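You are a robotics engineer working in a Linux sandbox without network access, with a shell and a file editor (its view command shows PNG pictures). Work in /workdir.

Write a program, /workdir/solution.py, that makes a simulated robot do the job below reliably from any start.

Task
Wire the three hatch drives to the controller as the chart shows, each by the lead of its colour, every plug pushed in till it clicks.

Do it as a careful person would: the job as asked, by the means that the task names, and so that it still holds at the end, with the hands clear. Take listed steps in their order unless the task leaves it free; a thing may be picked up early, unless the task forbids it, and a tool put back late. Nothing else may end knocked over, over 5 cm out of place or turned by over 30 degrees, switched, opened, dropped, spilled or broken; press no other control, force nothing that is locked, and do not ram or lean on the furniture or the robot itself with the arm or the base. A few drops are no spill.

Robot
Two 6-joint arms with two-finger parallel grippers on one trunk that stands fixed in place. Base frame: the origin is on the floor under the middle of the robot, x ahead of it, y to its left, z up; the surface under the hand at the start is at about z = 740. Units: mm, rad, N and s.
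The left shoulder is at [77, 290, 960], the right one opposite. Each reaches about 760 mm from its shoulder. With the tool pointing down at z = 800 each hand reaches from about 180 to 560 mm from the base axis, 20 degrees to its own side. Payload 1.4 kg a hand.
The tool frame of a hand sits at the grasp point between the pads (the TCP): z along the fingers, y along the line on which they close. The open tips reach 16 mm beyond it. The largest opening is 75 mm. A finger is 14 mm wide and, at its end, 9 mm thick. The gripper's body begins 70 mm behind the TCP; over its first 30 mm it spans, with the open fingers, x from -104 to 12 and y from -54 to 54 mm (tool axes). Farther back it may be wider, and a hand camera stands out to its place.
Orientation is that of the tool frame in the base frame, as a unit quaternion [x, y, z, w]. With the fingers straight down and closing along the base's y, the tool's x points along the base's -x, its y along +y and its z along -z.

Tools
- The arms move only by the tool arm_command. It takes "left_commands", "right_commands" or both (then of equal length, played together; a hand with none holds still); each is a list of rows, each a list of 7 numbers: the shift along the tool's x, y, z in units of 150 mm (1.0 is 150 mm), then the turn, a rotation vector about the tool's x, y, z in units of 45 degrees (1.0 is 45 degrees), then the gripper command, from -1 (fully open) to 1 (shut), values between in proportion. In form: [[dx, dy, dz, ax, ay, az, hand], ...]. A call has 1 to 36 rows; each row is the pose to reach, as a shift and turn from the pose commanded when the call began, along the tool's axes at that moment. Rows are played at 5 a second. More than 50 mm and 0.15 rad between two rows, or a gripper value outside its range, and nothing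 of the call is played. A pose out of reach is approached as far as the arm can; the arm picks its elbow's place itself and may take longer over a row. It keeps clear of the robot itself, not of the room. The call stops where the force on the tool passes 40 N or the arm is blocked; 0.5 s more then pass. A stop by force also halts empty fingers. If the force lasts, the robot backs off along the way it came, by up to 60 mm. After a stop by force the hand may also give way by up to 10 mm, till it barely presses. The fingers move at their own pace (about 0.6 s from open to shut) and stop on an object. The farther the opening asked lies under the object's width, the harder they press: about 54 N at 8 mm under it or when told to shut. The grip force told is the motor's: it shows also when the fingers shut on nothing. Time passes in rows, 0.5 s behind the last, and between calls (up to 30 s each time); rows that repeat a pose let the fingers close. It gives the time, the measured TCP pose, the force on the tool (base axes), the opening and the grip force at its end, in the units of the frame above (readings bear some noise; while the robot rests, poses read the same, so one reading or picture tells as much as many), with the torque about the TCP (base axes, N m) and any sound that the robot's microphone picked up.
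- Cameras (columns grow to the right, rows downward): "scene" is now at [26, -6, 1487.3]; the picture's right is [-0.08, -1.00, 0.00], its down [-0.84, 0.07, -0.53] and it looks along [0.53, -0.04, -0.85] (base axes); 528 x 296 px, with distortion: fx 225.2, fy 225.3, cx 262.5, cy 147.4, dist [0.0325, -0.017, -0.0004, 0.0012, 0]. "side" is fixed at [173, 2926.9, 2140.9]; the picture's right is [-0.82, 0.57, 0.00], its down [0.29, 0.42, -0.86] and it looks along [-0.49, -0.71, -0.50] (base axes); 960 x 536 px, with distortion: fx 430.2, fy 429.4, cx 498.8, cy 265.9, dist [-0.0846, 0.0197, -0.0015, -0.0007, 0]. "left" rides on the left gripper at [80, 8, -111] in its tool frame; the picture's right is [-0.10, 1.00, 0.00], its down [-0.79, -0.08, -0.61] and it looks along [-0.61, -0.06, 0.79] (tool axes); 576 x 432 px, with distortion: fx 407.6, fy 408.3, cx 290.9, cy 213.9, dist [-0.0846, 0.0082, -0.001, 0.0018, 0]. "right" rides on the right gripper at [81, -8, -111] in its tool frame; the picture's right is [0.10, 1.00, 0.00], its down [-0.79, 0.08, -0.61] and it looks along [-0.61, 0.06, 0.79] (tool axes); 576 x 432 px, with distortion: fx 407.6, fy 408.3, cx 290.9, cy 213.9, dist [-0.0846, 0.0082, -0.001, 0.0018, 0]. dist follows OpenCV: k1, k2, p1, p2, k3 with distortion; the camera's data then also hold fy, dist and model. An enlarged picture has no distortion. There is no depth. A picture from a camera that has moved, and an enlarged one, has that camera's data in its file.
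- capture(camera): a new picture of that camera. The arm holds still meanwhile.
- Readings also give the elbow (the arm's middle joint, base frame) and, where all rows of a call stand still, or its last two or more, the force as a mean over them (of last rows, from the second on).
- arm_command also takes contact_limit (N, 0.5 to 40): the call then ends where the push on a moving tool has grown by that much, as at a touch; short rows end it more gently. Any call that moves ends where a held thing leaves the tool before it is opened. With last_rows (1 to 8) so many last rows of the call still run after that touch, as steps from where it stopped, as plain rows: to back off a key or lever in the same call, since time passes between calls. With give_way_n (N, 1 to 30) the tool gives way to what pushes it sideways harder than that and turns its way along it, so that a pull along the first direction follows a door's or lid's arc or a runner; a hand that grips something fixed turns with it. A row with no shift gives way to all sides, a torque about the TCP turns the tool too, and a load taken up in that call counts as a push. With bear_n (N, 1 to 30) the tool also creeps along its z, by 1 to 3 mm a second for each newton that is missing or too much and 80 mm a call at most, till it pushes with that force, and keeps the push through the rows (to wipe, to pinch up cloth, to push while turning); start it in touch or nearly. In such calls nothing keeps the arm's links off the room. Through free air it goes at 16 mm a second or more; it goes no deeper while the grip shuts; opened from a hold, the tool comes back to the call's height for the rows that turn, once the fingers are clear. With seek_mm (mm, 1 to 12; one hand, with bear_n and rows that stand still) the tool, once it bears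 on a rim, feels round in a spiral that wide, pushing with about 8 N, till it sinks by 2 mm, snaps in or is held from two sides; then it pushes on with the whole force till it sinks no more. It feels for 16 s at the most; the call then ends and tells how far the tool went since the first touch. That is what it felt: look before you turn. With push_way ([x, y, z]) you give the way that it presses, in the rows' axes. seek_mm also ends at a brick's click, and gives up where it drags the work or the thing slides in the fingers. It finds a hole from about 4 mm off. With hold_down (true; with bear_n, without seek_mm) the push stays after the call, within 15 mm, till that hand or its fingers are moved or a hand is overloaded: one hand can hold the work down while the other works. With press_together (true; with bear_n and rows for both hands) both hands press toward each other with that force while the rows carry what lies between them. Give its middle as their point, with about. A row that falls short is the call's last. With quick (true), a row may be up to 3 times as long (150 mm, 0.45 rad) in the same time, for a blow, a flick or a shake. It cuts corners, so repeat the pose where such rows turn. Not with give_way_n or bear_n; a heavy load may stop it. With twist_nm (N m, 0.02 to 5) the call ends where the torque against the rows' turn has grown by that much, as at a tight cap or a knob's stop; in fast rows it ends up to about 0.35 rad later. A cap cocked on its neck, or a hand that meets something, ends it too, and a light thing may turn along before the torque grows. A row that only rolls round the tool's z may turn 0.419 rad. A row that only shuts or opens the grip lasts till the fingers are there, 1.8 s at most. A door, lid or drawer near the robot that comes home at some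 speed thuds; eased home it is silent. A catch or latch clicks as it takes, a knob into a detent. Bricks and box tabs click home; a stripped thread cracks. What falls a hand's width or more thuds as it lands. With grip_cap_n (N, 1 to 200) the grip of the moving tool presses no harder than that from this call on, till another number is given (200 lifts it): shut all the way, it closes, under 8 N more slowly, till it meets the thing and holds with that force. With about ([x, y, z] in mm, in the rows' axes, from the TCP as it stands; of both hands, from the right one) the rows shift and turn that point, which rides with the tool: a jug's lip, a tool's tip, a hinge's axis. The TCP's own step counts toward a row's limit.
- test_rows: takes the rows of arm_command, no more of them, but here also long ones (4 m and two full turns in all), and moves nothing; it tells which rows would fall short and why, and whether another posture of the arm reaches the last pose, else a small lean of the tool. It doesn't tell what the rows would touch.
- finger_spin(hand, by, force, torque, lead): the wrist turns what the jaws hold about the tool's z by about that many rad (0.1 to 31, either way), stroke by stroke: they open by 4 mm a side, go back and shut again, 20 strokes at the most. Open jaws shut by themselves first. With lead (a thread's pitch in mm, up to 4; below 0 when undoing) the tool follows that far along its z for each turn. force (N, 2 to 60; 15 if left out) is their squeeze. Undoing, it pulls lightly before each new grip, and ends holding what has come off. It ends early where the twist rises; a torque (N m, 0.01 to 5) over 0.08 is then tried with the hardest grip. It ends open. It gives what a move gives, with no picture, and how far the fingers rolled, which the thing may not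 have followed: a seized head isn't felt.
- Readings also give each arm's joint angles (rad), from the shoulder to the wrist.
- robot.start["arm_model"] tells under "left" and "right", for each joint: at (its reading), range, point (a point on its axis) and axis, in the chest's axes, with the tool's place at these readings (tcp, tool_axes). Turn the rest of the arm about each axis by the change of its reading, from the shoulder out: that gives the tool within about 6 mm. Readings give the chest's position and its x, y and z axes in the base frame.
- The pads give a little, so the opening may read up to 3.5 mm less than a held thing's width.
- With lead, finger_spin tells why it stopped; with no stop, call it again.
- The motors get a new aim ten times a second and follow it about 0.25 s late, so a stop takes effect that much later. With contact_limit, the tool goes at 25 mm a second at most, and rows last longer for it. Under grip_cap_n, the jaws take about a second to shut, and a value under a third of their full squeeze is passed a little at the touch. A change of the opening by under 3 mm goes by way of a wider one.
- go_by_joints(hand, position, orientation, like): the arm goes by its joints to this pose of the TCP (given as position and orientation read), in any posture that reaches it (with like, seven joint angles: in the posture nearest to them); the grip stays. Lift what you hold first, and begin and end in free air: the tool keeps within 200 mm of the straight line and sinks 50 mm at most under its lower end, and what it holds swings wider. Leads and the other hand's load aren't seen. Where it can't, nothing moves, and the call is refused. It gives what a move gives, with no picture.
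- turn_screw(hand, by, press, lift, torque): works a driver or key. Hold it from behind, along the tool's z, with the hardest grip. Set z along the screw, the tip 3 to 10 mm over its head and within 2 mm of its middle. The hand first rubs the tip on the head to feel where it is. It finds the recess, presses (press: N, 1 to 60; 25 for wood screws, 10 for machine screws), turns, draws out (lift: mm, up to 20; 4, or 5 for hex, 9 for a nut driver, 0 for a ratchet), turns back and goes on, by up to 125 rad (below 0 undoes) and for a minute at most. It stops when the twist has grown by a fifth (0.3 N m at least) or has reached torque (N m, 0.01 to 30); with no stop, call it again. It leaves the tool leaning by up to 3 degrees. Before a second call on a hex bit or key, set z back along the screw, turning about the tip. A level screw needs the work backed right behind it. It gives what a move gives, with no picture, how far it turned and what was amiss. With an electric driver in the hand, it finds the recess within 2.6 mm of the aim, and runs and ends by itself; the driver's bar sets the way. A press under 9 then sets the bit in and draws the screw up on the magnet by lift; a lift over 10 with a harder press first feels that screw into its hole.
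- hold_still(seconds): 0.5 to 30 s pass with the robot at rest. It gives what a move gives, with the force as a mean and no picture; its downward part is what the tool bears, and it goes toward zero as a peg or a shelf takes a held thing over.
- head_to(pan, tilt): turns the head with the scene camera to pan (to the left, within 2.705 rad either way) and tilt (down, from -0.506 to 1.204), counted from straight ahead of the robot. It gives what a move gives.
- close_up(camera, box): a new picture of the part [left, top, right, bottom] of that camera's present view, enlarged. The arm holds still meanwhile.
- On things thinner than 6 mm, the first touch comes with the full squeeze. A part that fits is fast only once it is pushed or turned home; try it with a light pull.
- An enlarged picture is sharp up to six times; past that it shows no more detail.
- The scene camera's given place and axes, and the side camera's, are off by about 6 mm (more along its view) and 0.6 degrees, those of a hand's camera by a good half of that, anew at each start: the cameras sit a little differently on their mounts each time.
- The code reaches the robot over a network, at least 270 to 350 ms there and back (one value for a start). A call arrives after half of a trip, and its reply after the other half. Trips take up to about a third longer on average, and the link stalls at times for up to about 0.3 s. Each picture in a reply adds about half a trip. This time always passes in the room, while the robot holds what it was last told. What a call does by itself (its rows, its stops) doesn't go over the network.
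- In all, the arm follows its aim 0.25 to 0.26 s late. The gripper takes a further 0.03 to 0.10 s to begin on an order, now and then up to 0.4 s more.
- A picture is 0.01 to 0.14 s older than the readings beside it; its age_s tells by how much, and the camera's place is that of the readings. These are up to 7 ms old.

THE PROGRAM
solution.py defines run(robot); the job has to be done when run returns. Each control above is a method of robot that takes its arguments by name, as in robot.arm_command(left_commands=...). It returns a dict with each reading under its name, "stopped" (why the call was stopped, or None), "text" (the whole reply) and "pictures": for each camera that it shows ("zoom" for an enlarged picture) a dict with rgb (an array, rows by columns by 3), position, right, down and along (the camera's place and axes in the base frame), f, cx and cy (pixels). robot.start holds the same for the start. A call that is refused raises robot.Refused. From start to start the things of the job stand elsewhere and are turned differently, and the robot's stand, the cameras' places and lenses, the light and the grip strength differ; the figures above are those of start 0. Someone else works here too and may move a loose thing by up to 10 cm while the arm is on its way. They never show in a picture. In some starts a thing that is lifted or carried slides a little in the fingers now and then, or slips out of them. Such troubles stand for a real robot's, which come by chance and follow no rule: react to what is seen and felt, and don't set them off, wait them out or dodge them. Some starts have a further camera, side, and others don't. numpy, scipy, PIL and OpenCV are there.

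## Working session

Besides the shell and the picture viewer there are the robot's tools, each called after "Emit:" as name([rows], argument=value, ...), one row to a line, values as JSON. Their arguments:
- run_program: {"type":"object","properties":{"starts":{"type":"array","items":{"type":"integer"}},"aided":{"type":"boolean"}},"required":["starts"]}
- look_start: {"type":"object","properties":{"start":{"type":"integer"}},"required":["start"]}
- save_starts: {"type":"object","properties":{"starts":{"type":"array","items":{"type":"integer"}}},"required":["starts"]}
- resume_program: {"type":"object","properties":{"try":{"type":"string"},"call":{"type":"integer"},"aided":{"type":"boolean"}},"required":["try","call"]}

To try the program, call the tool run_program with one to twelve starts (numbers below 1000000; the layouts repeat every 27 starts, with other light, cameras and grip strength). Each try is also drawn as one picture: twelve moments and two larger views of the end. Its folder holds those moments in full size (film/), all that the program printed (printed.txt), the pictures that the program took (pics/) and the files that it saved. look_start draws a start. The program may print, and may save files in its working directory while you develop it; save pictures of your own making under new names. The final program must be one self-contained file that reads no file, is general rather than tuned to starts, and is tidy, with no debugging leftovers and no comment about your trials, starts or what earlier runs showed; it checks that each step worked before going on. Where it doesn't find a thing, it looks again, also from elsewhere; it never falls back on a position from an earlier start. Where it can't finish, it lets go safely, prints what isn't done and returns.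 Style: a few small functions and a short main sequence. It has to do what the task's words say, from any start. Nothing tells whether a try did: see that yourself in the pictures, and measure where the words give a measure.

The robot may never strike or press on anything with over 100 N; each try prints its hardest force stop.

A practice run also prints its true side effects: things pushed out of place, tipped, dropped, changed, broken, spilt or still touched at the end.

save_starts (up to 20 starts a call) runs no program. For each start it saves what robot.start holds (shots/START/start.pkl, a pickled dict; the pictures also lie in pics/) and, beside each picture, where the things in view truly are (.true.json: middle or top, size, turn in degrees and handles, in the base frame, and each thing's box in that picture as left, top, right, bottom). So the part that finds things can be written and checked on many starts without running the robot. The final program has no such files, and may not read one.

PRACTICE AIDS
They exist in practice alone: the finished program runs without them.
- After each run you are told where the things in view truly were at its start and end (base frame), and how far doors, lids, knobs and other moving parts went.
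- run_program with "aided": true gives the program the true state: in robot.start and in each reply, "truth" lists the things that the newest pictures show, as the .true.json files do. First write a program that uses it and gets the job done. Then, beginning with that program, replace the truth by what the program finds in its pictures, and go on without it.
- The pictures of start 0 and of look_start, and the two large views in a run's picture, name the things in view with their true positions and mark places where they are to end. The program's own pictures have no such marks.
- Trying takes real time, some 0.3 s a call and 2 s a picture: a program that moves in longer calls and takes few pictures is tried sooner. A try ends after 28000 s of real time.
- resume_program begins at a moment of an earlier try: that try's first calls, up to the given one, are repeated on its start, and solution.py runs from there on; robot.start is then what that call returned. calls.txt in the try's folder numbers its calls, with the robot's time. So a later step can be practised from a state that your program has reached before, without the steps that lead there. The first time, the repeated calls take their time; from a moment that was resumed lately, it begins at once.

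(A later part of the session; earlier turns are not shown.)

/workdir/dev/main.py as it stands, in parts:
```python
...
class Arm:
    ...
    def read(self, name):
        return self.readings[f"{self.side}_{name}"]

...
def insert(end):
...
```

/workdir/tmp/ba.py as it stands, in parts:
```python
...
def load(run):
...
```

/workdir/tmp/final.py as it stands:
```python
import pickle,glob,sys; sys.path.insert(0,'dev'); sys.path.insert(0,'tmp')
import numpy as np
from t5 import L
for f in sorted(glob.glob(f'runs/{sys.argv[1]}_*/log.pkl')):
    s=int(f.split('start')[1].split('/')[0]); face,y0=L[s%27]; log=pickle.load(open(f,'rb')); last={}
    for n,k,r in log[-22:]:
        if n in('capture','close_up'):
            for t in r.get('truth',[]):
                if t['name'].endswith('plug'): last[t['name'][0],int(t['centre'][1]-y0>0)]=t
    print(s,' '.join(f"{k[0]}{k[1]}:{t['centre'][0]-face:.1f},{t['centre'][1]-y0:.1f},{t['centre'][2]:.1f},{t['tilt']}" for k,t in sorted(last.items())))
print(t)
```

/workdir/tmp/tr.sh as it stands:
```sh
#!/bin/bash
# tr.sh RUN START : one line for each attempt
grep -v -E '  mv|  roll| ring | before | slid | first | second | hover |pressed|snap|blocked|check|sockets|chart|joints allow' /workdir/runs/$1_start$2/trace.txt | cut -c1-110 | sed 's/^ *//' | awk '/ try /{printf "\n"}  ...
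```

Emit:
run_program(starts=[41,38,39,28,63,58,78,73,80,61,72,75], aided=true)

```text
start 41: the program ran to its end; ended at 790 s after 337 calls; force stops 0; side effects: none; picture: runs/030_start41/film.png
truly, at the start (base frame, mm): red lead middle [349.0, -32.0, 744.0]; red plug middle [419.0, 256.0, 747.0], turned 26.0 degrees; red plug middle [306.0, -325.0, 747.0], turned -119.0 degrees; yellow lead middle [360.0, 60.0, 743.0]; yellow plug middle [363.0, 357.0, 747.0], turned 24.0 degrees; yellow plug middle [362.0, -242.0, 747.0], turned 102.0 degrees; blue lead middle [465.0, 110.0, 743.0]; blue plug middle [448.0, 413.0, 747.0], turned -59.0 degrees; blue plug middle [477.0, -194.0, 747.0], turned -121.0 degrees
truly, at the end (base frame, mm): red lead middle [436.0, 108.0, 771.0]; red plug middle [484.0, 379.0, 782.0], turned -87.0 degrees; red plug middle [483.0, -164.0, 782.0], turned -99.0 degrees; yellow lead middle [389.0, 4.0, 754.0]; yellow plug middle [484.0, 235.0, 782.0], turned -152.0 degrees; blue lead middle [330.0, 9.0, 756.0]; blue plug middle [484.0, -100.0, 782.0], turned -158.0 degrees
blue plug for drive 3: the plug needs a new grip
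blue plug for controller A: the plug needs a new grip
yellow plug for drive 2: the plug needs a new grip
All six plugs clicked home.

start 38: the program ran to its end; ended at 760 s after 328 calls; force stops 0; side effects: none; picture: runs/030_start38/film.png
truly, at the start (base frame, mm): red lead middle [386.0, 37.0, 743.0]; red plug middle [371.0, 340.0, 747.0], turned -20.0 degrees; red plug middle [387.0, -263.0, 747.0], turned -151.0 degrees; yellow lead middle [246.0, -164.0, 743.0]; yellow plug middle [272.0, 138.0, 747.0], turned -51.0 degrees; yellow plug middle [226.0, -467.0, 747.0], turned 124.0 degrees; blue lead middle [414.0, -81.0, 744.0]; blue plug middle [410.0, 217.0, 747.0], turned -89.0 degrees; blue plug middle [377.0, -364.0, 747.0], turned -55.0 degrees; wiring chart middle [695.0, -375.0, 873.0], turned -97.0 degrees
truly, at the end (base frame, mm): red lead middle [378.0, 7.0, 767.0]; red plug middle [433.0, 279.0, 782.0], turned -94.0 degrees; red plug middle [433.0, -264.0, 782.0], turned -108.0 degrees; yellow lead middle [336.0, -92.0, 754.0]; yellow plug middle [433.0, 135.0, 782.0], turned 74.0 degrees; yellow plug middle [434.0, -330.0, 782.0], turned -133.0 degrees; blue lead middle [329.0, -68.0, 756.0]; blue plug middle [433.0, -9.0, 783.0], turned 130.0 degrees; blue plug middle [434.0, -200.0, 782.0], turned 154.0 degrees; wiring chart middle [695.0, -375.0, 873.0], turned -97.0 degrees
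All six plugs clicked home.

start 39: the program ran to its end; ended at 657 s after 284 calls; force stops 0; side effects: none; picture: runs/030_start39/film.png
truly, at the start (base frame, mm): red lead middle [454.0, 10.0, 744.0]; red plug middle [512.0, 292.0, 747.0], turned -118.0 degrees; red plug middle [388.0, -276.0, 748.0], turned -105.0 degrees; yellow lead middle [360.0, -207.0, 743.0]; yellow plug middle [365.0, 96.0, 747.0], turned -142.0 degrees; yellow plug middle [390.0, -505.0, 747.0], turned -72.0 degrees; blue lead middle [421.0, -167.0, 743.0]; blue plug middle [476.0, 128.0, 747.0], turned 21.0 degrees; blue plug middle [356.0, -461.0, 748.0], turned -104.0 degrees
truly, at the end (base frame, mm): red lead middle [479.0, -43.0, 773.0]; red plug middle [534.0, 229.0, 782.0], turned -88.0 degrees; red plug middle [534.0, -314.0, 782.0], turned -104.0 degrees; yellow lead middle [461.0, -142.0, 762.0]; yellow plug middle [534.0, 85.0, 782.0], turned -61.0 degrees; yellow plug middle [534.0, -380.0, 782.0], turned -167.0 degrees; blue lead middle [379.0, -147.0, 755.0]; blue plug middle [534.0, -60.0, 782.0], turned 78.0 degrees; blue plug middle [534.0, -250.0, 782.0], turned -38.0 degrees
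All six plugs clicked home.

start 28: the program ran to its end; ended at 174 s after 68 calls; force stops 0; side effects: none; picture: runs/030_start28/film.png
truly, at the start (base frame, mm): red lead middle [463.0, -164.0, 744.0]; red plug middle [522.0, 133.0, 747.0], turned 144.0 degrees; red plug middle [427.0, -464.0, 747.0], turned 132.0 degrees; yellow lead middle [374.0, -51.0, 743.0]; yellow plug middle [413.0, 251.0, 747.0], turned -53.0 degrees; yellow plug middle [341.0, -353.0, 747.0], turned 122.0 degrees; blue lead middle [473.0, -144.0, 743.0]; blue plug middle [456.0, 159.0, 747.0], turned -17.0 degrees; blue plug middle [490.0, -445.0, 747.0], turned -109.0 degrees
truly, at the end (base frame, mm): red lead middle [463.0, -164.0, 744.0]; red plug middle [522.0, 133.0, 747.0], turned 144.0 degrees; red plug middle [427.0, -464.0, 747.0], turned 132.0 degrees; yellow lead middle [374.0, -51.0, 743.0]; yellow plug middle [413.0, 251.0, 747.0], turned -53.0 degrees; yellow plug middle [341.0, -353.0, 747.0], turned 122.0 degrees; blue lead middle [473.0, -144.0, 743.0]; blue plug middle [456.0, 159.0, 747.0], turned -17.0 degrees; blue plug middle [490.0, -445.0, 747.0], turned -109.0 degrees
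Stopped: the chart could not be read
Not done: all three leads

start 63: the program ran to its end; ended at 1104 s after 450 calls; force stops 1, the hardest at 40 N; side effects: none; picture: runs/030_start63/film.png
truly, at the start (base frame, mm): red lead middle [388.0, -7.0, 743.0]; red plug middle [421.0, 295.0, 748.0], turned -103.0 degrees; red plug middle [371.0, -309.0, 747.0], turned 93.0 degrees; yellow lead middle [423.0, 84.0, 743.0]; yellow plug middle [383.0, 386.0, 747.0], turned -142.0 degrees; yellow plug middle [466.0, -216.0, 747.0], turned -168.0 degrees; blue lead middle [452.0, 20.0, 743.0]; blue plug middle [443.0, 323.0, 747.0], turned 178.0 degrees; blue plug middle [456.0, -283.0, 747.0], turned -92.0 degrees; wiring chart middle [745.0, -263.0, 873.0], turned -88.0 degrees
truly, at the end (base frame, mm): red lead middle [429.0, 107.0, 762.0]; red plug middle [483.0, 379.0, 782.0], turned -83.0 degrees; red plug middle [482.0, -163.0, 782.0], turned 92.0 degrees; yellow lead middle [409.0, -5.0, 757.0]; yellow plug middle [484.0, 235.0, 782.0], turned -25.0 degrees; yellow plug middle [483.0, -230.0, 783.0], turned 39.0 degrees; blue lead middle [410.0, -76.0, 764.0]; blue plug middle [484.0, 90.0, 782.0], turned -15.0 degrees; blue plug middle [484.0, -101.0, 782.0], turned -83.0 degrees
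blue plug for controller A: the lead was not where it had been seen
blue plug for controller A: the lead was not where it had been seen
blue plug for controller A: the lead was not where it had been seen
blue plug for controller A: the lead was not where it had been seen
blue plug for controller A: the lead was not where it had been seen
All six plugs clicked home.

start 58: the program ran to its end; ended at 640 s after 282 calls; force stops 0; side effects: none; picture: runs/030_start58/film.png
truly, at the start (base frame, mm): red lead middle [283.0, -90.0, 743.0]; red plug middle [336.0, 209.0, 747.0], turned 162.0 degrees; red plug middle [225.0, -388.0, 747.0], turned -163.0 degrees; yellow lead middle [354.0, -112.0, 743.0]; yellow plug middle [412.0, 185.0, 747.0], turned -164.0 degrees; yellow plug middle [292.0, -406.0, 747.0], turned -122.0 degrees; blue lead middle [383.0, 21.0, 744.0]; blue plug middle [381.0, 316.0, 747.0], turned -76.0 degrees; blue plug middle [360.0, -257.0, 747.0], turned -60.0 degrees; wiring chart middle [709.0, -329.0, 873.0], turned -89.0 degrees
truly, at the end (base frame, mm): red lead middle [374.0, 57.0, 773.0]; red plug middle [434.0, 329.0, 782.0], turned -87.0 degrees; red plug middle [433.0, -214.0, 782.0], turned -113.0 degrees; yellow lead middle [362.0, -39.0, 760.0]; yellow plug middle [434.0, 186.0, 782.0], turned 83.0 degrees; yellow plug middle [433.0, -280.0, 782.0], turned -34.0 degrees; blue lead middle [377.0, -1.0, 762.0]; blue plug middle [434.0, 40.0, 782.0], turned 131.0 degrees; blue plug middle [434.0, -150.0, 782.0], turned -8.0 degrees; wiring chart middle [709.0, -329.0, 873.0], turned -89.0 degrees
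All six plugs clicked home.

start 78: the program ran to its end; ended at 942 s after 408 calls; force stops 0; side effects: none; picture: runs/030_start78/film.png
truly, at the start (base frame, mm): red lead middle [348.0, -26.0, 743.0]; red plug middle [412.0, 271.0, 747.0], turned 96.0 degrees; red plug middle [278.0, -322.0, 747.0], turned 111.0 degrees; yellow lead middle [281.0, 73.0, 743.0]; yellow plug middle [336.0, 372.0, 747.0], turned -56.0 degrees; yellow plug middle [232.0, -227.0, 747.0], turned 119.0 degrees; blue lead middle [347.0, -11.0, 744.0]; blue plug middle [359.0, 291.0, 747.0], turned -123.0 degrees; blue plug middle [333.0, -313.0, 747.0], turned -1.0 degrees; wiring chart middle [697.0, -275.0, 873.0], turned -88.0 degrees
truly, at the end (base frame, mm): red lead middle [381.0, 57.0, 772.0]; red plug middle [433.0, 329.0, 782.0], turned -87.0 degrees; red plug middle [433.0, -214.0, 782.0], turned -132.0 degrees; yellow lead middle [362.0, -46.0, 764.0]; yellow plug middle [434.0, 185.0, 782.0], turned -30.0 degrees; yellow plug middle [434.0, -280.0, 782.0], turned -123.0 degrees; blue lead middle [334.0, -13.0, 754.0]; blue plug middle [434.0, 40.0, 782.0], turned -145.0 degrees; blue plug middle [434.0, -150.0, 782.0], turned -180.0 degrees; wiring chart middle [697.0, -275.0, 873.0], turned -88.0 degrees
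blue plug for drive 3: the plug needs a new grip
blue plug for drive 3: the fingers did not close on the plug alone
blue plug for drive 3: the fingers did not close on the plug alone
blue plug for drive 3: the fingers missed the lead
blue plug for drive 3: the lead was not where it had been seen
blue plug for drive 3: the plug needs a new grip
All six plugs clicked home.

start 73: the program ran to its end; ended at 589 s after 257 calls; force stops 0; side effects: none; picture: runs/030_start73/film.png
truly, at the start (base frame, mm): red lead middle [344.0, 28.0, 744.0]; red plug middle [356.0, 320.0, 747.0], turned -165.0 degrees; red plug middle [366.0, -265.0, 747.0], turned -114.0 degrees; yellow lead middle [245.0, 161.0, 743.0]; yellow plug middle [260.0, -142.0, 747.0], turned 131.0 degrees; blue lead middle [335.0, 144.0, 743.0]; blue plug middle [381.0, -153.0, 747.0], turned -71.0 degrees
truly, at the end (base frame, mm): red lead middle [373.0, 156.0, 767.0]; red plug middle [433.0, 429.0, 782.0], turned -87.0 degrees; red plug middle [434.0, -114.0, 782.0], turned -153.0 degrees; yellow lead middle [356.0, 43.0, 757.0]; yellow plug middle [433.0, 285.0, 782.0], turned 137.0 degrees; yellow plug middle [434.0, -180.0, 782.0], turned -173.0 degrees; blue lead middle [383.0, 133.0, 759.0]; blue plug middle [433.0, -50.0, 782.0], turned 90.0 degrees
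All six plugs clicked home.

start 80: the program ran to its end; ended at 672 s after 291 calls; force stops 0; side effects: none; picture: runs/030_start80/film.png
truly, at the start (base frame, mm): red lead middle [310.0, 4.0, 743.0]; red plug middle [287.0, 307.0, 747.0], turned 177.0 degrees; red plug middle [328.0, -299.0, 747.0], turned -149.0 degrees; yellow lead middle [236.0, -36.0, 743.0]; yellow plug middle [240.0, 268.0, 747.0], turned -47.0 degrees; blue lead middle [391.0, -57.0, 743.0]; blue plug middle [356.0, 245.0, 747.0], turned -55.0 degrees; blue plug middle [421.0, -359.0, 747.0], turned -117.0 degrees
truly, at the end (base frame, mm): red lead middle [379.0, 108.0, 774.0]; red plug middle [434.0, 380.0, 782.0], turned -86.0 degrees; red plug middle [434.0, -164.0, 782.0], turned -164.0 degrees; yellow lead middle [362.0, 7.0, 762.0]; yellow plug middle [433.0, 235.0, 782.0], turned 98.0 degrees; yellow plug middle [434.0, -230.0, 782.0], turned 165.0 degrees; blue lead middle [278.0, -2.0, 757.0]; blue plug middle [434.0, -100.0, 782.0], turned 104.0 degrees
red plug for drive 1: the plug needs a new grip
All six plugs clicked home.

start 61: the program ran to its end; ended at 658 s after 289 calls; force stops 0; side effects: none; picture: runs/030_start61/film.png
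truly, at the start (base frame, mm): red lead middle [406.0, -29.0, 743.0]; red plug middle [375.0, 270.0, 747.0], turned -87.0 degrees; red plug middle [426.0, -330.0, 747.0], turned -122.0 degrees; yellow lead middle [331.0, -166.0, 743.0]; yellow plug middle [317.0, 137.0, 747.0], turned -93.0 degrees; yellow plug middle [352.0, -469.0, 747.0], turned -78.0 degrees; blue lead middle [374.0, -152.0, 743.0]; blue plug middle [356.0, 148.0, 747.0], turned -82.0 degrees; blue plug middle [416.0, -450.0, 747.0], turned -90.0 degrees
truly, at the end (base frame, mm): red lead middle [485.0, -43.0, 771.0]; red plug middle [533.0, 229.0, 782.0], turned -91.0 degrees; red plug middle [534.0, -314.0, 782.0], turned -165.0 degrees; yellow lead middle [434.0, -149.0, 764.0]; yellow plug middle [533.0, 85.0, 782.0], turned 168.0 degrees; yellow plug middle [534.0, -379.0, 782.0], turned -47.0 degrees; blue lead middle [381.0, -136.0, 754.0]; blue plug middle [533.0, -59.0, 782.0], turned 149.0 degrees; blue plug middle [534.0, -250.0, 782.0], turned -137.0 degrees
red plug for controller B: the plug slipped out of the fingers
yellow plug for controller C: the plug needs a new grip
All six plugs clicked home.

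start 72: the program ran to its end; ended at 648 s after 275 calls; force stops 0; side effects: none; picture: runs/030_start72/film.png
truly, at the start (base frame, mm): red lead middle [386.0, 27.0, 744.0]; red plug middle [419.0, 327.0, 747.0], turned 7.0 degrees; red plug middle [378.0, -272.0, 747.0], turned -120.0 degrees; yellow lead middle [357.0, -122.0, 743.0]; yellow plug middle [327.0, 180.0, 747.0], turned 151.0 degrees; yellow plug middle [395.0, -424.0, 747.0], turned -101.0 degrees; blue lead middle [364.0, -47.0, 744.0]; blue plug middle [356.0, 250.0, 747.0], turned 109.0 degrees; blue plug middle [424.0, -341.0, 747.0], turned 53.0 degrees
truly, at the end (base frame, mm): red lead middle [477.0, 7.0, 776.0]; red plug middle [534.0, 279.0, 782.0], turned -76.0 degrees; red plug middle [533.0, -264.0, 782.0], turned 91.0 degrees; yellow lead middle [461.0, -89.0, 764.0]; yellow plug middle [534.0, 135.0, 782.0], turned 134.0 degrees; yellow plug middle [534.0, -330.0, 782.0], turned -157.0 degrees; blue lead middle [384.0, -83.0, 754.0]; blue plug middle [534.0, -10.0, 782.0], turned 70.0 degrees
yellow plug for drive 2: the plug needs a new grip
yellow plug for drive 2: the plug needs a new grip
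All six plugs clicked home.

start 75: the program ran to its end; ended at 637 s after 271 calls; force stops 0; side effects: none; picture: runs/030_start75/film.png
truly, at the start (base frame, mm): red lead middle [361.0, 65.0, 743.0]; red plug middle [344.0, 369.0, 747.0], turned 132.0 degrees; red plug middle [379.0, -239.0, 749.0], turned 8.0 degrees; yellow lead middle [296.0, -87.0, 743.0]; yellow plug middle [274.0, 215.0, 747.0], turned -42.0 degrees; yellow plug middle [324.0, -390.0, 747.0], turned 134.0 degrees; blue lead middle [348.0, -108.0, 743.0]; blue plug middle [315.0, 193.0, 747.0], turned -68.0 degrees; blue plug middle [376.0, -410.0, 747.0], turned -175.0 degrees
truly, at the end (base frame, mm): red lead middle [429.0, 58.0, 774.0]; red plug middle [483.0, 329.0, 782.0], turned -88.0 degrees; red plug middle [484.0, -214.0, 782.0], turned 134.0 degrees; yellow lead middle [411.0, -39.0, 763.0]; yellow plug middle [484.0, 185.0, 782.0], turned 180.0 degrees; yellow plug middle [483.0, -280.0, 782.0], turned -22.0 degrees; blue lead middle [328.0, -56.0, 756.0]; blue plug middle [484.0, 41.0, 782.0], turned -25.0 degrees; blue plug middle [484.0, -150.0, 782.0], turned 60.0 degrees
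red plug for controller B: the plug needs a new grip
All six plugs clicked home.
```

```bash
cd /workdir; grep -v '  mv' runs/030_start28/trace.txt | cut -c1-200; grep -v '  mv' runs/029_start28/trace.txt | cut -c1-200 | head -5
```

```text
 17 left sockets [551.4 232.  782.  553.4  86.7 782.  554.5 -59.2 782. ] fit 0.1 [ 0.   0.2 -0.3 -0.4] 8 25 mount [-1.2 -1.6  1.4 -0.1 -0.  -0.1]
 34 right sockets [ 554.8 -250.2  782.   554.8 -315.8  782.   555.6 -381.6  782. ] fit 0.1 [ 0.2 -0.2  0.5 -0.1] 8 34 mount [ 1.5 -0.7 -0.6 -0.2 -0.5 -0.3]
 68 cpu 21.3 time 173.8
 17 left sockets [551.5 232.1 782.  553.6  86.8 782.  554.  -59.2 782. ] fit 0.2 [ 0.   0.2 -0.2 -0.4] 8 21 mount [-1.2 -1.7  1.4 -0.1  0.  -0.1]
 34 right sockets [ 554.3 -250.4  782.   554.2 -315.9  782.   554.8 -381.5  782. ] fit 0.2 [ 0.2 -0.2  0.5 -0. ] 8 33 mount [ 1.5 -0.6 -0.6 -0.2 -0.5 -0.3]
 37 chart [('red', 'B'), ('yellow', 'C'), ('blue', 'A')]
 37 blue controller A try take_lead t 106.8
 39  found [ 489.2 -447.3  747. ] -87.0 T[ 490 -445  747] 90
```

View /workdir/runs/030_start28/dbg0.jpg

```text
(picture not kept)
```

```bash
cd /workdir; cat > tmp/ch.py <<'E'
import sys,glob,pickle,cv2,numpy as np; sys.path.insert(0,'tmp'); from t5 import L
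T=[]; seen=set()
for d in sorted(glob.glob('runs/030_*')+glob.glob('runs/029_*')+glob.glob('runs/026_*')):
    s=int(d.split('start')[1])
    if s%27 in seen: continue
    seen.add(s%27)
    im=cv2.imread(d+'/dbg0.jpg')[:288,:384].copy(); cv2.putText(im,str(s),(300,280),0,1,(0,0,255),2); T.append(im)
    log=pickle.load(open(d+'/log.pkl','rb'))
    c=[t for l in log for t in l[2].get('truth',[]) if 'chart' in t['name']][0]; f,y0=L[s%27]
    print(s,np.array(c['centre'])-[f,y0-164,782],c.get('turn',''),open(d+'/trace.txt').read().split('\n')[0][:0],[l[:4] for l in open(d+'/trace.txt') if ' chart ' in l],end=' | ')
T=T[:25]; T+=[T[0]*0]*(-len(T)%5); cv2.imwrite('tmp/m.png',np.vstack([np.hstack(T[i:i+5]) for i in range(0,len(T),5)]))
E
python3 tmp/ch.py
```

```text
0 [ 281. -123.   91.]   [' 37 '] | 13 [247. -62.  91.]   [' 37 '] | 15 [248. -72.  91.]   [' 37 '] | 17 [261. -89.  91.]   [' 37 '] | 2 [253. -85.  91.]   [' 37 '] | 22 [279. -40.  91.]   [' 37 '] | 23 [263. -42.  91.]   [' 37 '] | 25 [259. -54.  91.]   [' 45 '] | 3 [302. -93.  91.]   [' 37 '] | 4 [ 259. -115.   91.]   [' 37 '] | 5 [254. -98.  91.]   [' 37 '] | 9 [245. -99.  91.]   [' 37 '] | 28 [ 299. -125.   91.]   [' 37 '] | 33 [268. -60.  91.]   [' 37 '] | 34 [267. -48.  91.]   [' 45 '] | 35 [284. -62.  91.]   [' 37 '] | 37 [ 302. -110.   91.]   [' 37 '] | 38 [ 245. -111.   91.]   [' 37 '] | 39 [257. -93.  91.]   [' 37 '] | 41 [244. -36.  91.]   [' 37 '] | 46 [274. -99.  91.]   [' 37 '] | 47 [255. -57.  91.]   [' 37 '] | 51 [247. -61.  91.]   [' 43 '] | 53 [ 265. -129.   91.]   [' 37 '] | 72 [267. -91.  91.]   [' 37 '] | 75 [257. -58.  91.]   [' 39 '] | 
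```

View /workdir/tmp/m.png

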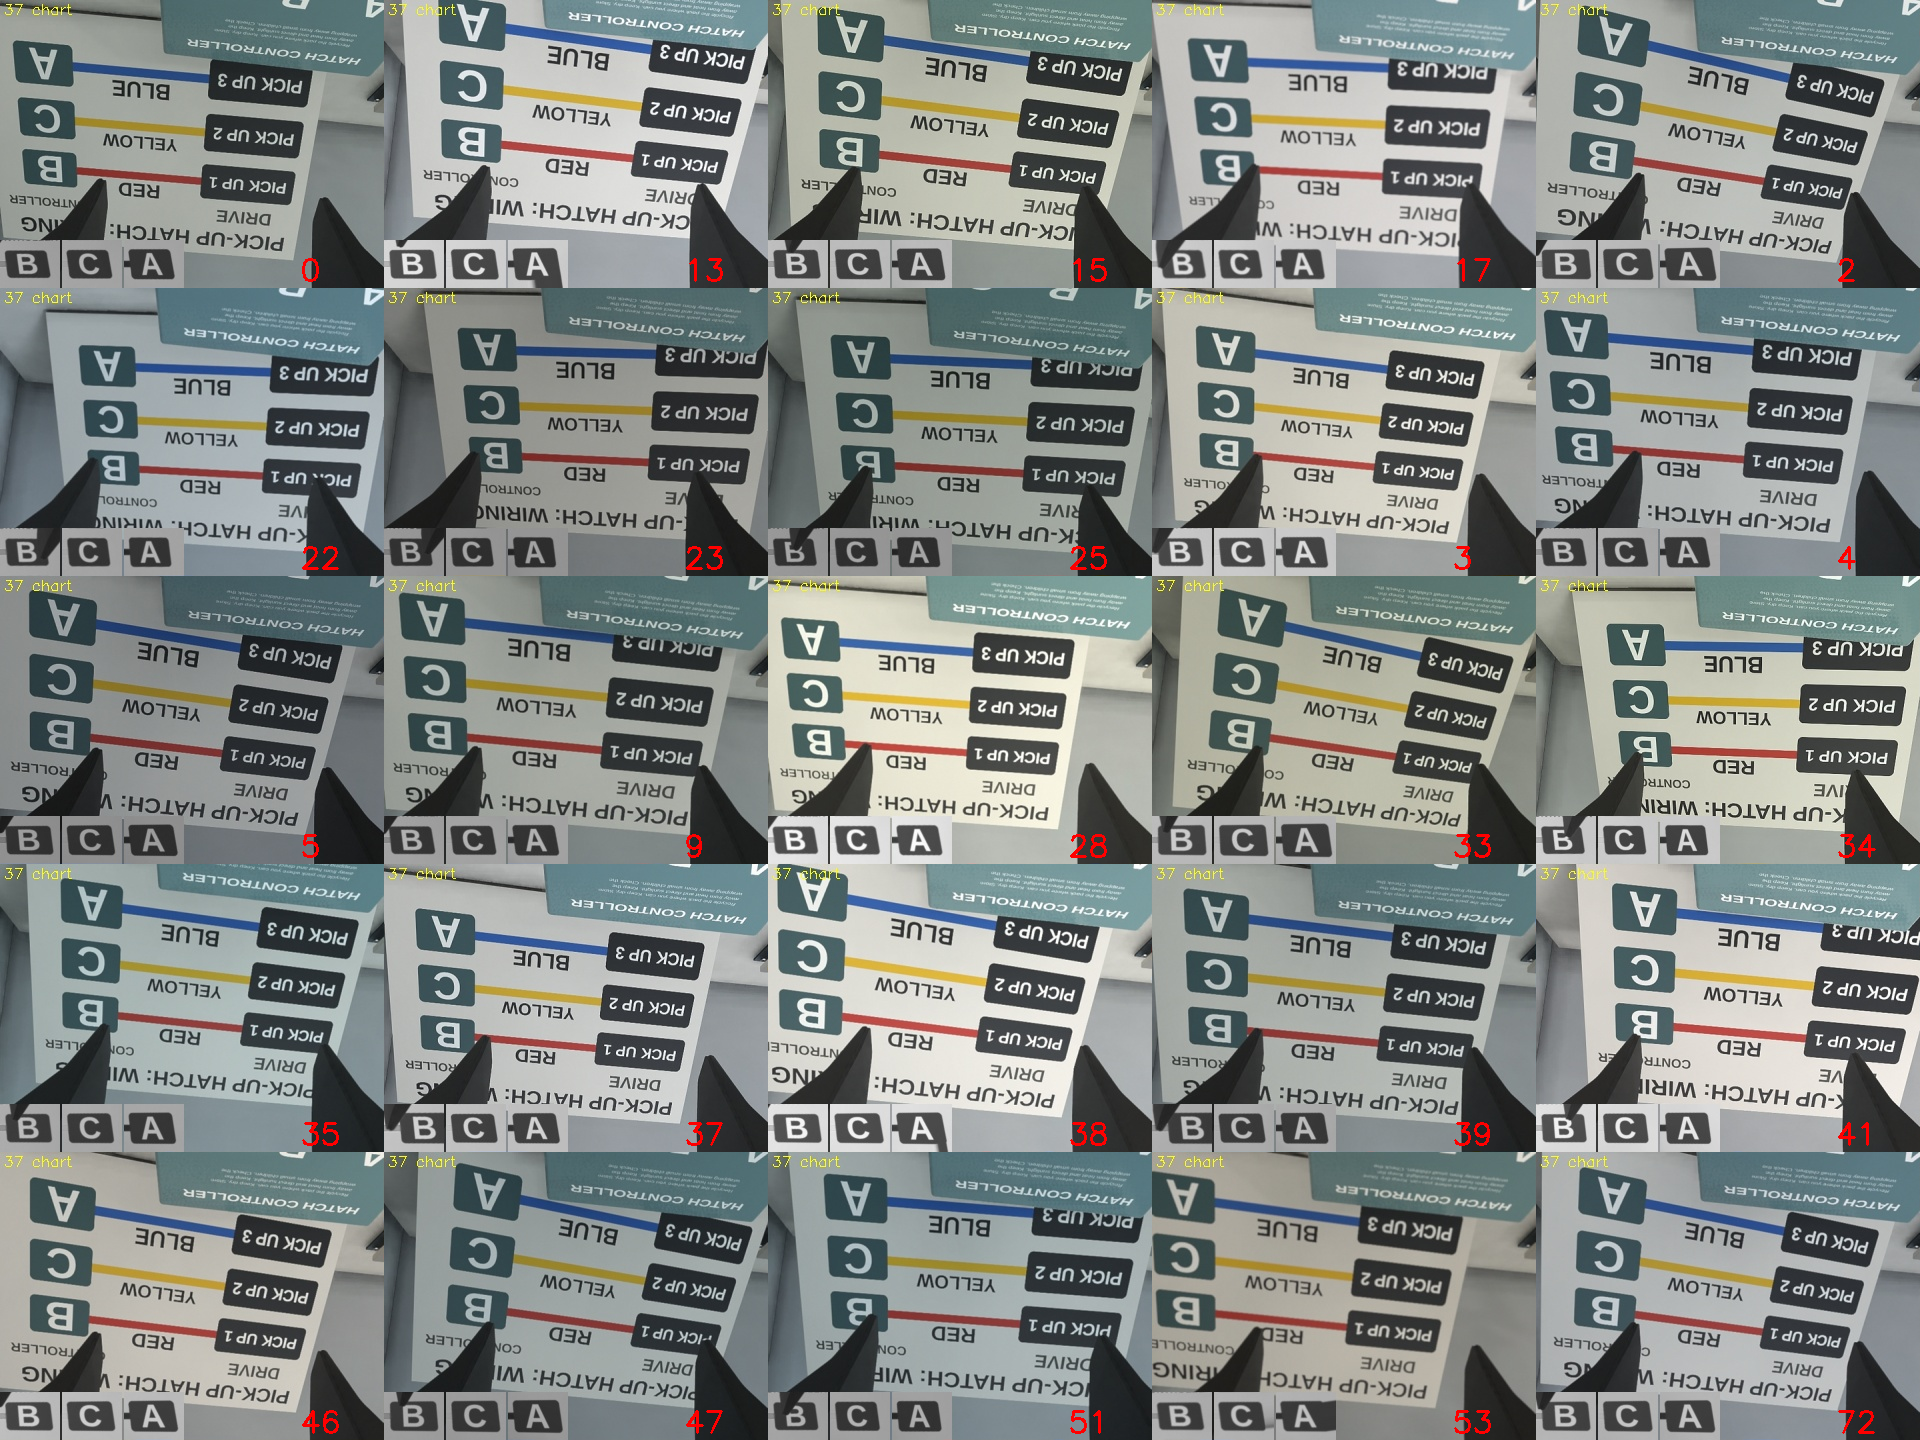

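```bash
cd /workdir; bash tmp/tr.sh 030 63 280; bash tmp/tr.sh 030 78 280; grep -n -B6 -A3 'force' runs/030_start63/trace.txt | cut -c1-170 | head -30; python3 tmp/final.py 030
```

```text
38 blue drive 3 try take_lead t 58 | found [441 325] 91 T[443 323 747] 90 | take (4, -2, 15, 0, 0, 0) [11 10] [441 322 762] | centre 0 7 | down [0 1 1] | width 13 | put down [353 310] 55 | 
54 blue c A try take_lead t 122 | found [ 455 -258] -85 T[ 458 -260 747] 90 | take (4, -2, 15, 0, 0, 0) [ 6 25] [ 455 -256 762] | centre 0 7 | down [-1 -0 -0] | width 13 | put down [ 405 -243] -55 | 
69 yellow c C try take_lead t 197 | found [ 457 -209] -68 T[ 460 -212 747] 90 | take (50, -9, 30, 0, 0, 0) [ 9 40] [ 439 -159 755 ] | centre -0 3 | down [-0 0 2] | width 2 | put down [ 422 -213] -55 | 
86 blue drive 3 try plug_in t 163 | found [341 339] 89 T[344 337 747] 90 | down [-0 -0 -0] | width 13 | hold tip [-14 0 -5] | hold tip [-14 -0 -5] | 
115 blue c A try plug_in t 244 | found [ 391 -257] -76 T[ 394 -259 748] 89 | down [-0 -2 0] | width 13 | hold tip [-9 -0 -3] | hold tip [-10 -0 -3] | 
145 red c B try plug_in t 362 | found [ 370 -309] -90 T[ 374 -310 747] 90 | down [ 1 -2 -1] | width 13 | hold tip [-12 -0 -5 ] | hold tip [-12 -0 -5] | 
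173 yellow c C try plug_in t 420 | found [ 445 -152] -44 T[ 445 -155 748] 87 | take (100, -9, 30, 0, 0, 0) [7 2] [369 -85 755] | centre -6 2 | down [0 0 3] | width 3 | put down [ 402 -213] -55 | 
190 yellow c C try plug_in t 461 | found [ 435 -159] -31 T[ 435 -161 749] 83 | take (60, -9, 30, 0, 0, 0) [6 0 ] [ 384 -123 755] | centre -4 3 | down [3 1 6] | width 2 | put down [ 402 -213] -55 | ! heard: pop | 
205 yellow c C try plug_in t 499 | found [ 401 -217] -58 T[ 403 -219 748] 86 | down [-0 0 1] | width 13 | hold tip [-13 -0 -3] | hold tip [-13 -0 -3 ] | 
234 yellow drive 2 try plug_in t 306 | found [385 287] 81 T[387 285 747] 90 | found [385 287] 81 T[387 285 747] 90 | down [-0 1 -1] | width 13 | hold tip [-13 -0 -5] | hold tip [-14 0 -5] | 
263 red drive 1 try plug_in t 619 | found [427 313] 69 T[429 310 747] 90 | take (4, -2, 15, 0, 0, 0) [14 80] [426 311 762] | centre -1 8 | down [ 0 -0 -1] | width 13 | put down [405 368] 55 | 
280 red drive 1 try plug_in t 658 | found [400 372] 71 T[403 370 747] 90 | down [-1 1 -1] | width 13 | hold tip [-15 0 -5] | hold tip [-15 0 -5] | 
321 blue c A try plug_in t 732 | found [ 453 -116] 100 T[ 450 -122 758] 51 | take (4, -2, 15, 0, 0, 0) [7 0 ] [ 453 -119 762] | centre 12 1 | down [6 1 3] | width 13 | put down [ 375 -171] -55 | 
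339 blue c A try plug_in t 795 | found [ 451 -263] 37 T[ 452 -263 753] 70 | take (50, -9, 30, 0, 0, 0) [11 61] [ 410 -296 755 ] | TROUBLE the lead was not where it had been seen | 
348 blue c A try plug_in t 820 | found [ 450 -259] 33 T[ 452 -262 753] 68 | take (90, -9, 30, 0, 0, 0) [20 93] [ 370 -305 754] | TROUBLE the lead was not where it had been seen | 
355 blue c A try plug_in t 846 | found [ 450 -259] 33 T[ 452 -262 753] 68 | take (50, -9, 30, 0, 0, 0) [ 8 59] [ 406 -288 755 ] | TROUBLE the lead was not where it had been seen | 
362 blue c A try plug_in t 872 | found [ 450 -259] 33 T[ 452 -262 753] 68 | take (90, -9, 30, 0, 0, 0) [21 94] [ 370 -306 755 ] | TROUBLE the lead was not where it had been seen | 
369 blue c A try plug_in t 899 | found [ 450 -259] 33 T[ 452 -262 753] 68 | take (90, -9, 30, 0, 0, 0) [ 25 102] [ 380 -320 755 ] | TROUBLE the lead was not where it had been seen | 
376 blue c A try plug_in t 927 | found [ 450 -259] 33 T[ 452 -262 753] 68 | take (4, -2, -15, 30, 180, 0) [12 37] [ 442 -270 759 ] | centre -2 8 | down [-0 -0 0] | width 1 | ! stopped in row 6 (right hand): the force on the tool passed its limit at 40 N (the readings are from | p
408 blue c A try plug_in t 1000 | found [ 397 -404] -112 T[ 402 -403 750] 81 | down [-0 0 -1] | width 13 | hold tip [-14 -0 -6] | hold tip [-15 0 -6] | cpu 121 time 1104 | 


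42 red drive 1 try take_lead t 55 | found [419 274 747 ] 76 T[412 271 747] 90 | take (4, -2, 30, 0, 0, -8) [ 8 31 ] [415 268 761] | centre -1 8 | down [-0 0 -0] | width 13 | put down [355 337] 55 | 
57 blue drive 3 try plug_in t 159 | found [368 294] 88 T[359 291 747] 90 | down [-0 -0 -0] | width 13 | hold tip [-12 0 -4] | hold tip [-3 1 -8 ] | TROUBLE the plug needs a new grip | put down [363 279] 55 | 
81 blue drive 3 try plug_in t 216 | found [355 270] 38 T[345 267 751] 90 | down [-1 -0 -0] | width 19 | TROUBLE the fingers did not close on the plug alone | 
91 blue drive 3 try plug_in t 243 | found [354 271] 38 T[344 267 751] 90 | down [-1 0 -0] | width 19 | TROUBLE the fingers did not close on the plug alone | 
101 blue drive 3 try plug_in t 270 | found [353 272] 39 T[342 268 751] 90 | take (60, -9, 30, 10, 0, 0) [80 2] [310 228 755] | centre -14 0 | down [0 1 6] | width 0 | TROUBLE the fingers missed the lead | 
112 blue drive 3 try plug_in t 302 | found [356 248 747 ] 23 T[345 245 750] 90 | take (120, -9, 0, 0, 0, 0) [72 8] [267 180 754 ] | TROUBLE the lead was not where it had been seen | 
119 blue drive 3 try plug_in t 324 | found [356 250] 23 T[345 245 750] 90 | take (4, -2, 15, 0, 0, 0) [17 18] [354 249 762] | centre -1 8 | down [ 0 -1 0] | width 13 | put down [363 235] 55 | 
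135 blue drive 3 try plug_in t 361 | found [362 232 746] 42 T[352 228 750] 90 | down [-0 0 -0] | width 18 | TROUBLE the plug needs a new grip | put down [363 217] 55 | 
151 blue c A try plug_in t 122 | found [ 324 -277] -82 T[ 330 -276 747] 90 | down [-1 0 0] | width 13 | hold tip [-12 0 -4] | hold tip [-13 -0 -3] | 
176 red c B try plug_in t 453 | found [ 288 -254] -98 T[ 294 -252 747] 90 | take (4, -2, 15, 0, 0, 0) [36 43] [ 289 -251 762] | centre 0 8 | down [-1 0 -1] | width 13 | put down [ 349 -239] -55 | 
193 red c B try plug_in t 493 | found [ 346 -242] -57 T[ 351 -241 747] 90 | down [-1 -0 -0] | width 13 | hold tip [-14 -0 -4] | hold tip [-14 -0 -4] | 
219 yellow c C try plug_in t 545 | found [ 225 -224 746] -99 T[ 232 -225 747] 90 | take (50, -9, 0, 10, 0, 0) [82 88] [ 233 -181 753] | centre 3 2 | down [2 0 6] | width 1 | put down [ 349 -266] -55 | 
239 yellow c C try plug_in t 590 | found [ 355 -267] -54 T[ 360 -266 747] 90 | down [1 0 0] | width 13 | hold tip [-11 0 -4] | hold tip [-11 0 -4] | 
265 yellow drive 2 try plug_in t 404 | found [320 249] 84 T[311 246 747] 90 | found [321 249] 82 T[311 246 747] 90 | take (100, -9, 15, 0, 0, 0) [74 8 ] [305 153 755] | centre -2 3 | down [0 1 4] | width 2 | put down [383 254] 55 | 
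282 yellow drive 2 try plug_in t 678 | found [322 268] 93 T[314 263 748] 87 | take (4, -2, 15, 0, 0, 0) [79 0] [322 266 762] | centre -2 8 | down [0 0 0] | width 13 | put down [373 253] 55 | 
297 yellow drive 2 try plug_in t 713 | found [368 250] 66 T[360 247 749] 85 | down [-0 1 0] | width 13 | hold tip [-10 0 -4] | hold tip [-11 -0 -4] | 
324 red drive 1 try plug_in t 765 | found [349 321 746] 76 T[339 318 747] 90 | down [ 0 -0 -0] | width 13 | hold tip [-14 0 -4] | hold tip [-14 0 -4] | 
364 blue drive 3 try plug_in t 849 | found [367 212 746] 37 T[357 209 750] 90 | down [0 1 0] | width 13 | hold tip [-14 0 -3] | hold tip [-16 0 -2] | cpu 86 time 942 | 

240-381   centre -2.0 8.0
241-382    mv 0 [-15.7   1.9  -4. ] [0.5 3.5 0.2]
242-383    mv 1 [-4.5  0.2 -1.2] [0.2 0.8 0.2]
243-384    mv 2 [-1.1 -0.5 -2. ] [ 0.1  0.3 -0.2]
244-385  down [-0.9 -0.4  0.3]
245-386  width 1.9
246:388    ! stopped in row 6 (right hand): the force on the tool passed its limit at 40 N (the readings are from after the stop); the commanded pose is now the measured 
247-389  put down [ 405.  -384.6  747.5] -70.0
248-398 check controller C [-15.5   2.9   2.2] 0.91 T[ 483 -230  783] 88
249-400 check controller B [-15.3   4.    2.1] 0.91 T[ 482 -162  782] 89
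28 b0:-60.0,-295.0,747.0,90 b1:-94.0,309.0,747.0,90 r0:-123.0,-314.0,747.0,90 r1:-28.0,283.0,747.0,90 y0:-209.0,-203.0,747.0,90 y1:-137.0,401.0,747.0,90
38 b0:-16.0,-100.0,782.0,89 b1:-17.0,91.0,783.0,88 r0:-17.0,-164.0,782.0,90 r1:-17.0,379.0,782.0,90 y0:-16.0,-230.0,782.0,90 y1:-17.0,235.0,782.0,90
39 b0:-16.0,-100.0,782.0,89 b1:-16.0,90.0,782.0,90 r0:-16.0,-164.0,782.0,90 r1:-16.0,379.0,782.0,90 y0:-16.0,-230.0,782.0,90 y1:-16.0,235.0,782.0,90
41 b0:-16.0,-100.0,782.0,91 b1:-16.0,90.0,782.0,90 r0:-17.0,-164.0,782.0,90 r1:-16.0,379.0,782.0,90 y0:-16.0,-230.0,782.0,91 y1:-16.0,235.0,782.0,90
58 b0:-16.0,-100.0,782.0,91 b1:-16.0,90.0,782.0,89 r0:-17.0,-164.0,782.0,90 r1:-16.0,379.0,782.0,90 y0:-17.0,-230.0,782.0,90 y1:-16.0,236.0,782.0,90
61 b0:-16.0,-100.0,782.0,90 b1:-17.0,91.0,782.0,90 r0:-16.0,-164.0,782.0,90 r1:-17.0,379.0,782.0,90 y0:-16.0,-229.0,782.0,90 y1:-17.0,235.0,782.0,89
63 b0:-16.0,-101.0,782.0,90 b1:-16.0,90.0,782.0,91 r0:-18.0,-163.0,782.0,91 r1:-17.0,379.0,782.0,90 y0:-17.0,-230.0,783.0,88 y1:-16.0,235.0,782.0,90
72 b0:-16.0,-100.0,782.0,90 b1:-16.0,90.0,782.0,90 r0:-17.0,-164.0,782.0,90 r1:-16.0,379.0,782.0,90 y0:-16.0,-230.0,782.0,90 y1:-16.0,235.0,782.0,89
73 b0:-17.0,-100.0,782.0,89 b1:-17.0,91.0,783.0,89 r0:-16.0,-164.0,782.0,90 r1:-17.0,379.0,782.0,90 y0:-16.0,-230.0,782.0,90 y1:-17.0,235.0,782.0,89
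75 b0:-16.0,-100.0,782.0,90 b1:-16.0,91.0,782.0,90 r0:-16.0,-164.0,782.0,90 r1:-17.0,379.0,782.0,90 y0:-17.0,-230.0,782.0,89 y1:-16.0,235.0,782.0,90
78 b0:-16.0,-100.0,782.0,91 b1:-16.0,90.0,782.0,89 r0:-17.0,-164.0,782.0,90 r1:-17.0,379.0,782.0,90 y0:-16.0,-230.0,782.0,90 y1:-16.0,235.0,782.0,91
80 b0:-16.0,-100.0,782.0,90 b1:-16.0,90.0,782.0,90 r0:-16.0,-164.0,782.0,90 r1:-16.0,380.0,782.0,90 y0:-16.0,-230.0,782.0,90 y1:-17.0,235.0,782.0,90
{'name': 'blue plug', 'centre': [434.0, -100.0, 782.0], 'size': [15.0, 15.0, 52.0], 'yaw': 104.0, 'tilt': 90, 'foot_top_z': [774.0, 790.0]}
```

View /workdir/runs/030_start63/dbg1.jpg

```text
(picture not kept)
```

View /workdir/runs/030_start63/dbg3.jpg

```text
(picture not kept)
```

```bash
cd /workdir; cat > tmp/roll.py <<'E'
import glob,re
o=[]
for f in sorted(glob.glob('runs/0[23]*/trace.txt')):
    if int(f[5:8])<24: continue
    roll=None
    for l in open(f):
        w=l.split()
        if len(w)>1 and w[1]=='roll': roll=float(w[2])
        if ' take ' in l: roll=None
        if len(w)>1 and w[1]=='width' and roll is not None:
            if abs(roll)>12 or float(w[2])>14.6: o.append((abs(roll),float(w[2]),f[5:8]+'/'+f.split('start')[1].split('/')[0]))
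            roll=None
print(sorted(o))
E
python3 tmp/roll.py; grep -h 'hold tip' runs/030_*/trace.txt | sed 's/.*\[//; s/\].*//' | awk '{print $1}' | sort -n | awk '{a[NR]=$1} END{print NR,a[1],a[int(NR*.05)],a[int(NR*.1)],a[int(NR*.25)],a[int(NR/2)],a[int(NR*.75)],a[int(NR*.9)],a[int(NR*.95)],a[NR]}'; grep -h -B1 'needs a new grip' runs/030_*/trace.txt | grep -v -E 'TROUBLE|^--' | cut -c1-100
```

```text
[(15.2, 13.8, '026/17'), (18.5, 12.7, '026/25'), (19.4, 13.5, '029/39'), (21.7, 13.4, '026/9'), (22.0, 13.6, '029/41'), (25.3, 18.0, '030/78'), (26.3, 13.6, '030/78'), (27.0, 18.3, '026/25'), (27.6, 13.4, '024/25'), (28.4, 14.0, '029/41'), (30.9, 13.6, '029/51'), (38.6, 19.3, '030/78'), (38.7, 19.2, '030/78'), (66.4, 13.6, '026/25')]
148 -19.2 -16.6 -16.1 -15. -13.6 -11.9 -11. -10.1 -3.2
 85  hold tip [-19.2   0.5  -2.9] pitch 38.9 0.34 tilt 0.8
141  hold tip [-10.   -0.7  -2.9] pitch 36.4 0.39 tilt 3.3
246  hold tip [-10.6  -0.1  -4.8] pitch 37.3 0.37 tilt 3.0
164  hold tip [-12.   -0.2  -5.8] pitch 36.6 0.31 tilt 2.8
184  hold tip [-6.6 -0.6 -5.5] pitch 29.6 0.36 tilt 10.0
200  hold tip [-7.9  0.4 -4.5] pitch 33.9 0.38 tilt 5.8
123  hold tip [-8.1 -0.4 -5. ] pitch 40.0 0.39 tilt -0.4
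 74  hold tip [-3.2  1.5 -8. ] pitch 42.1 0.24 tilt -3.3
143  width 18.0
245  hold tip [-10.6  -0.6  -7.1] pitch 39.2 0.27 tilt 1.3
```

View /workdir/runs/030_start78/dbg0.jpg

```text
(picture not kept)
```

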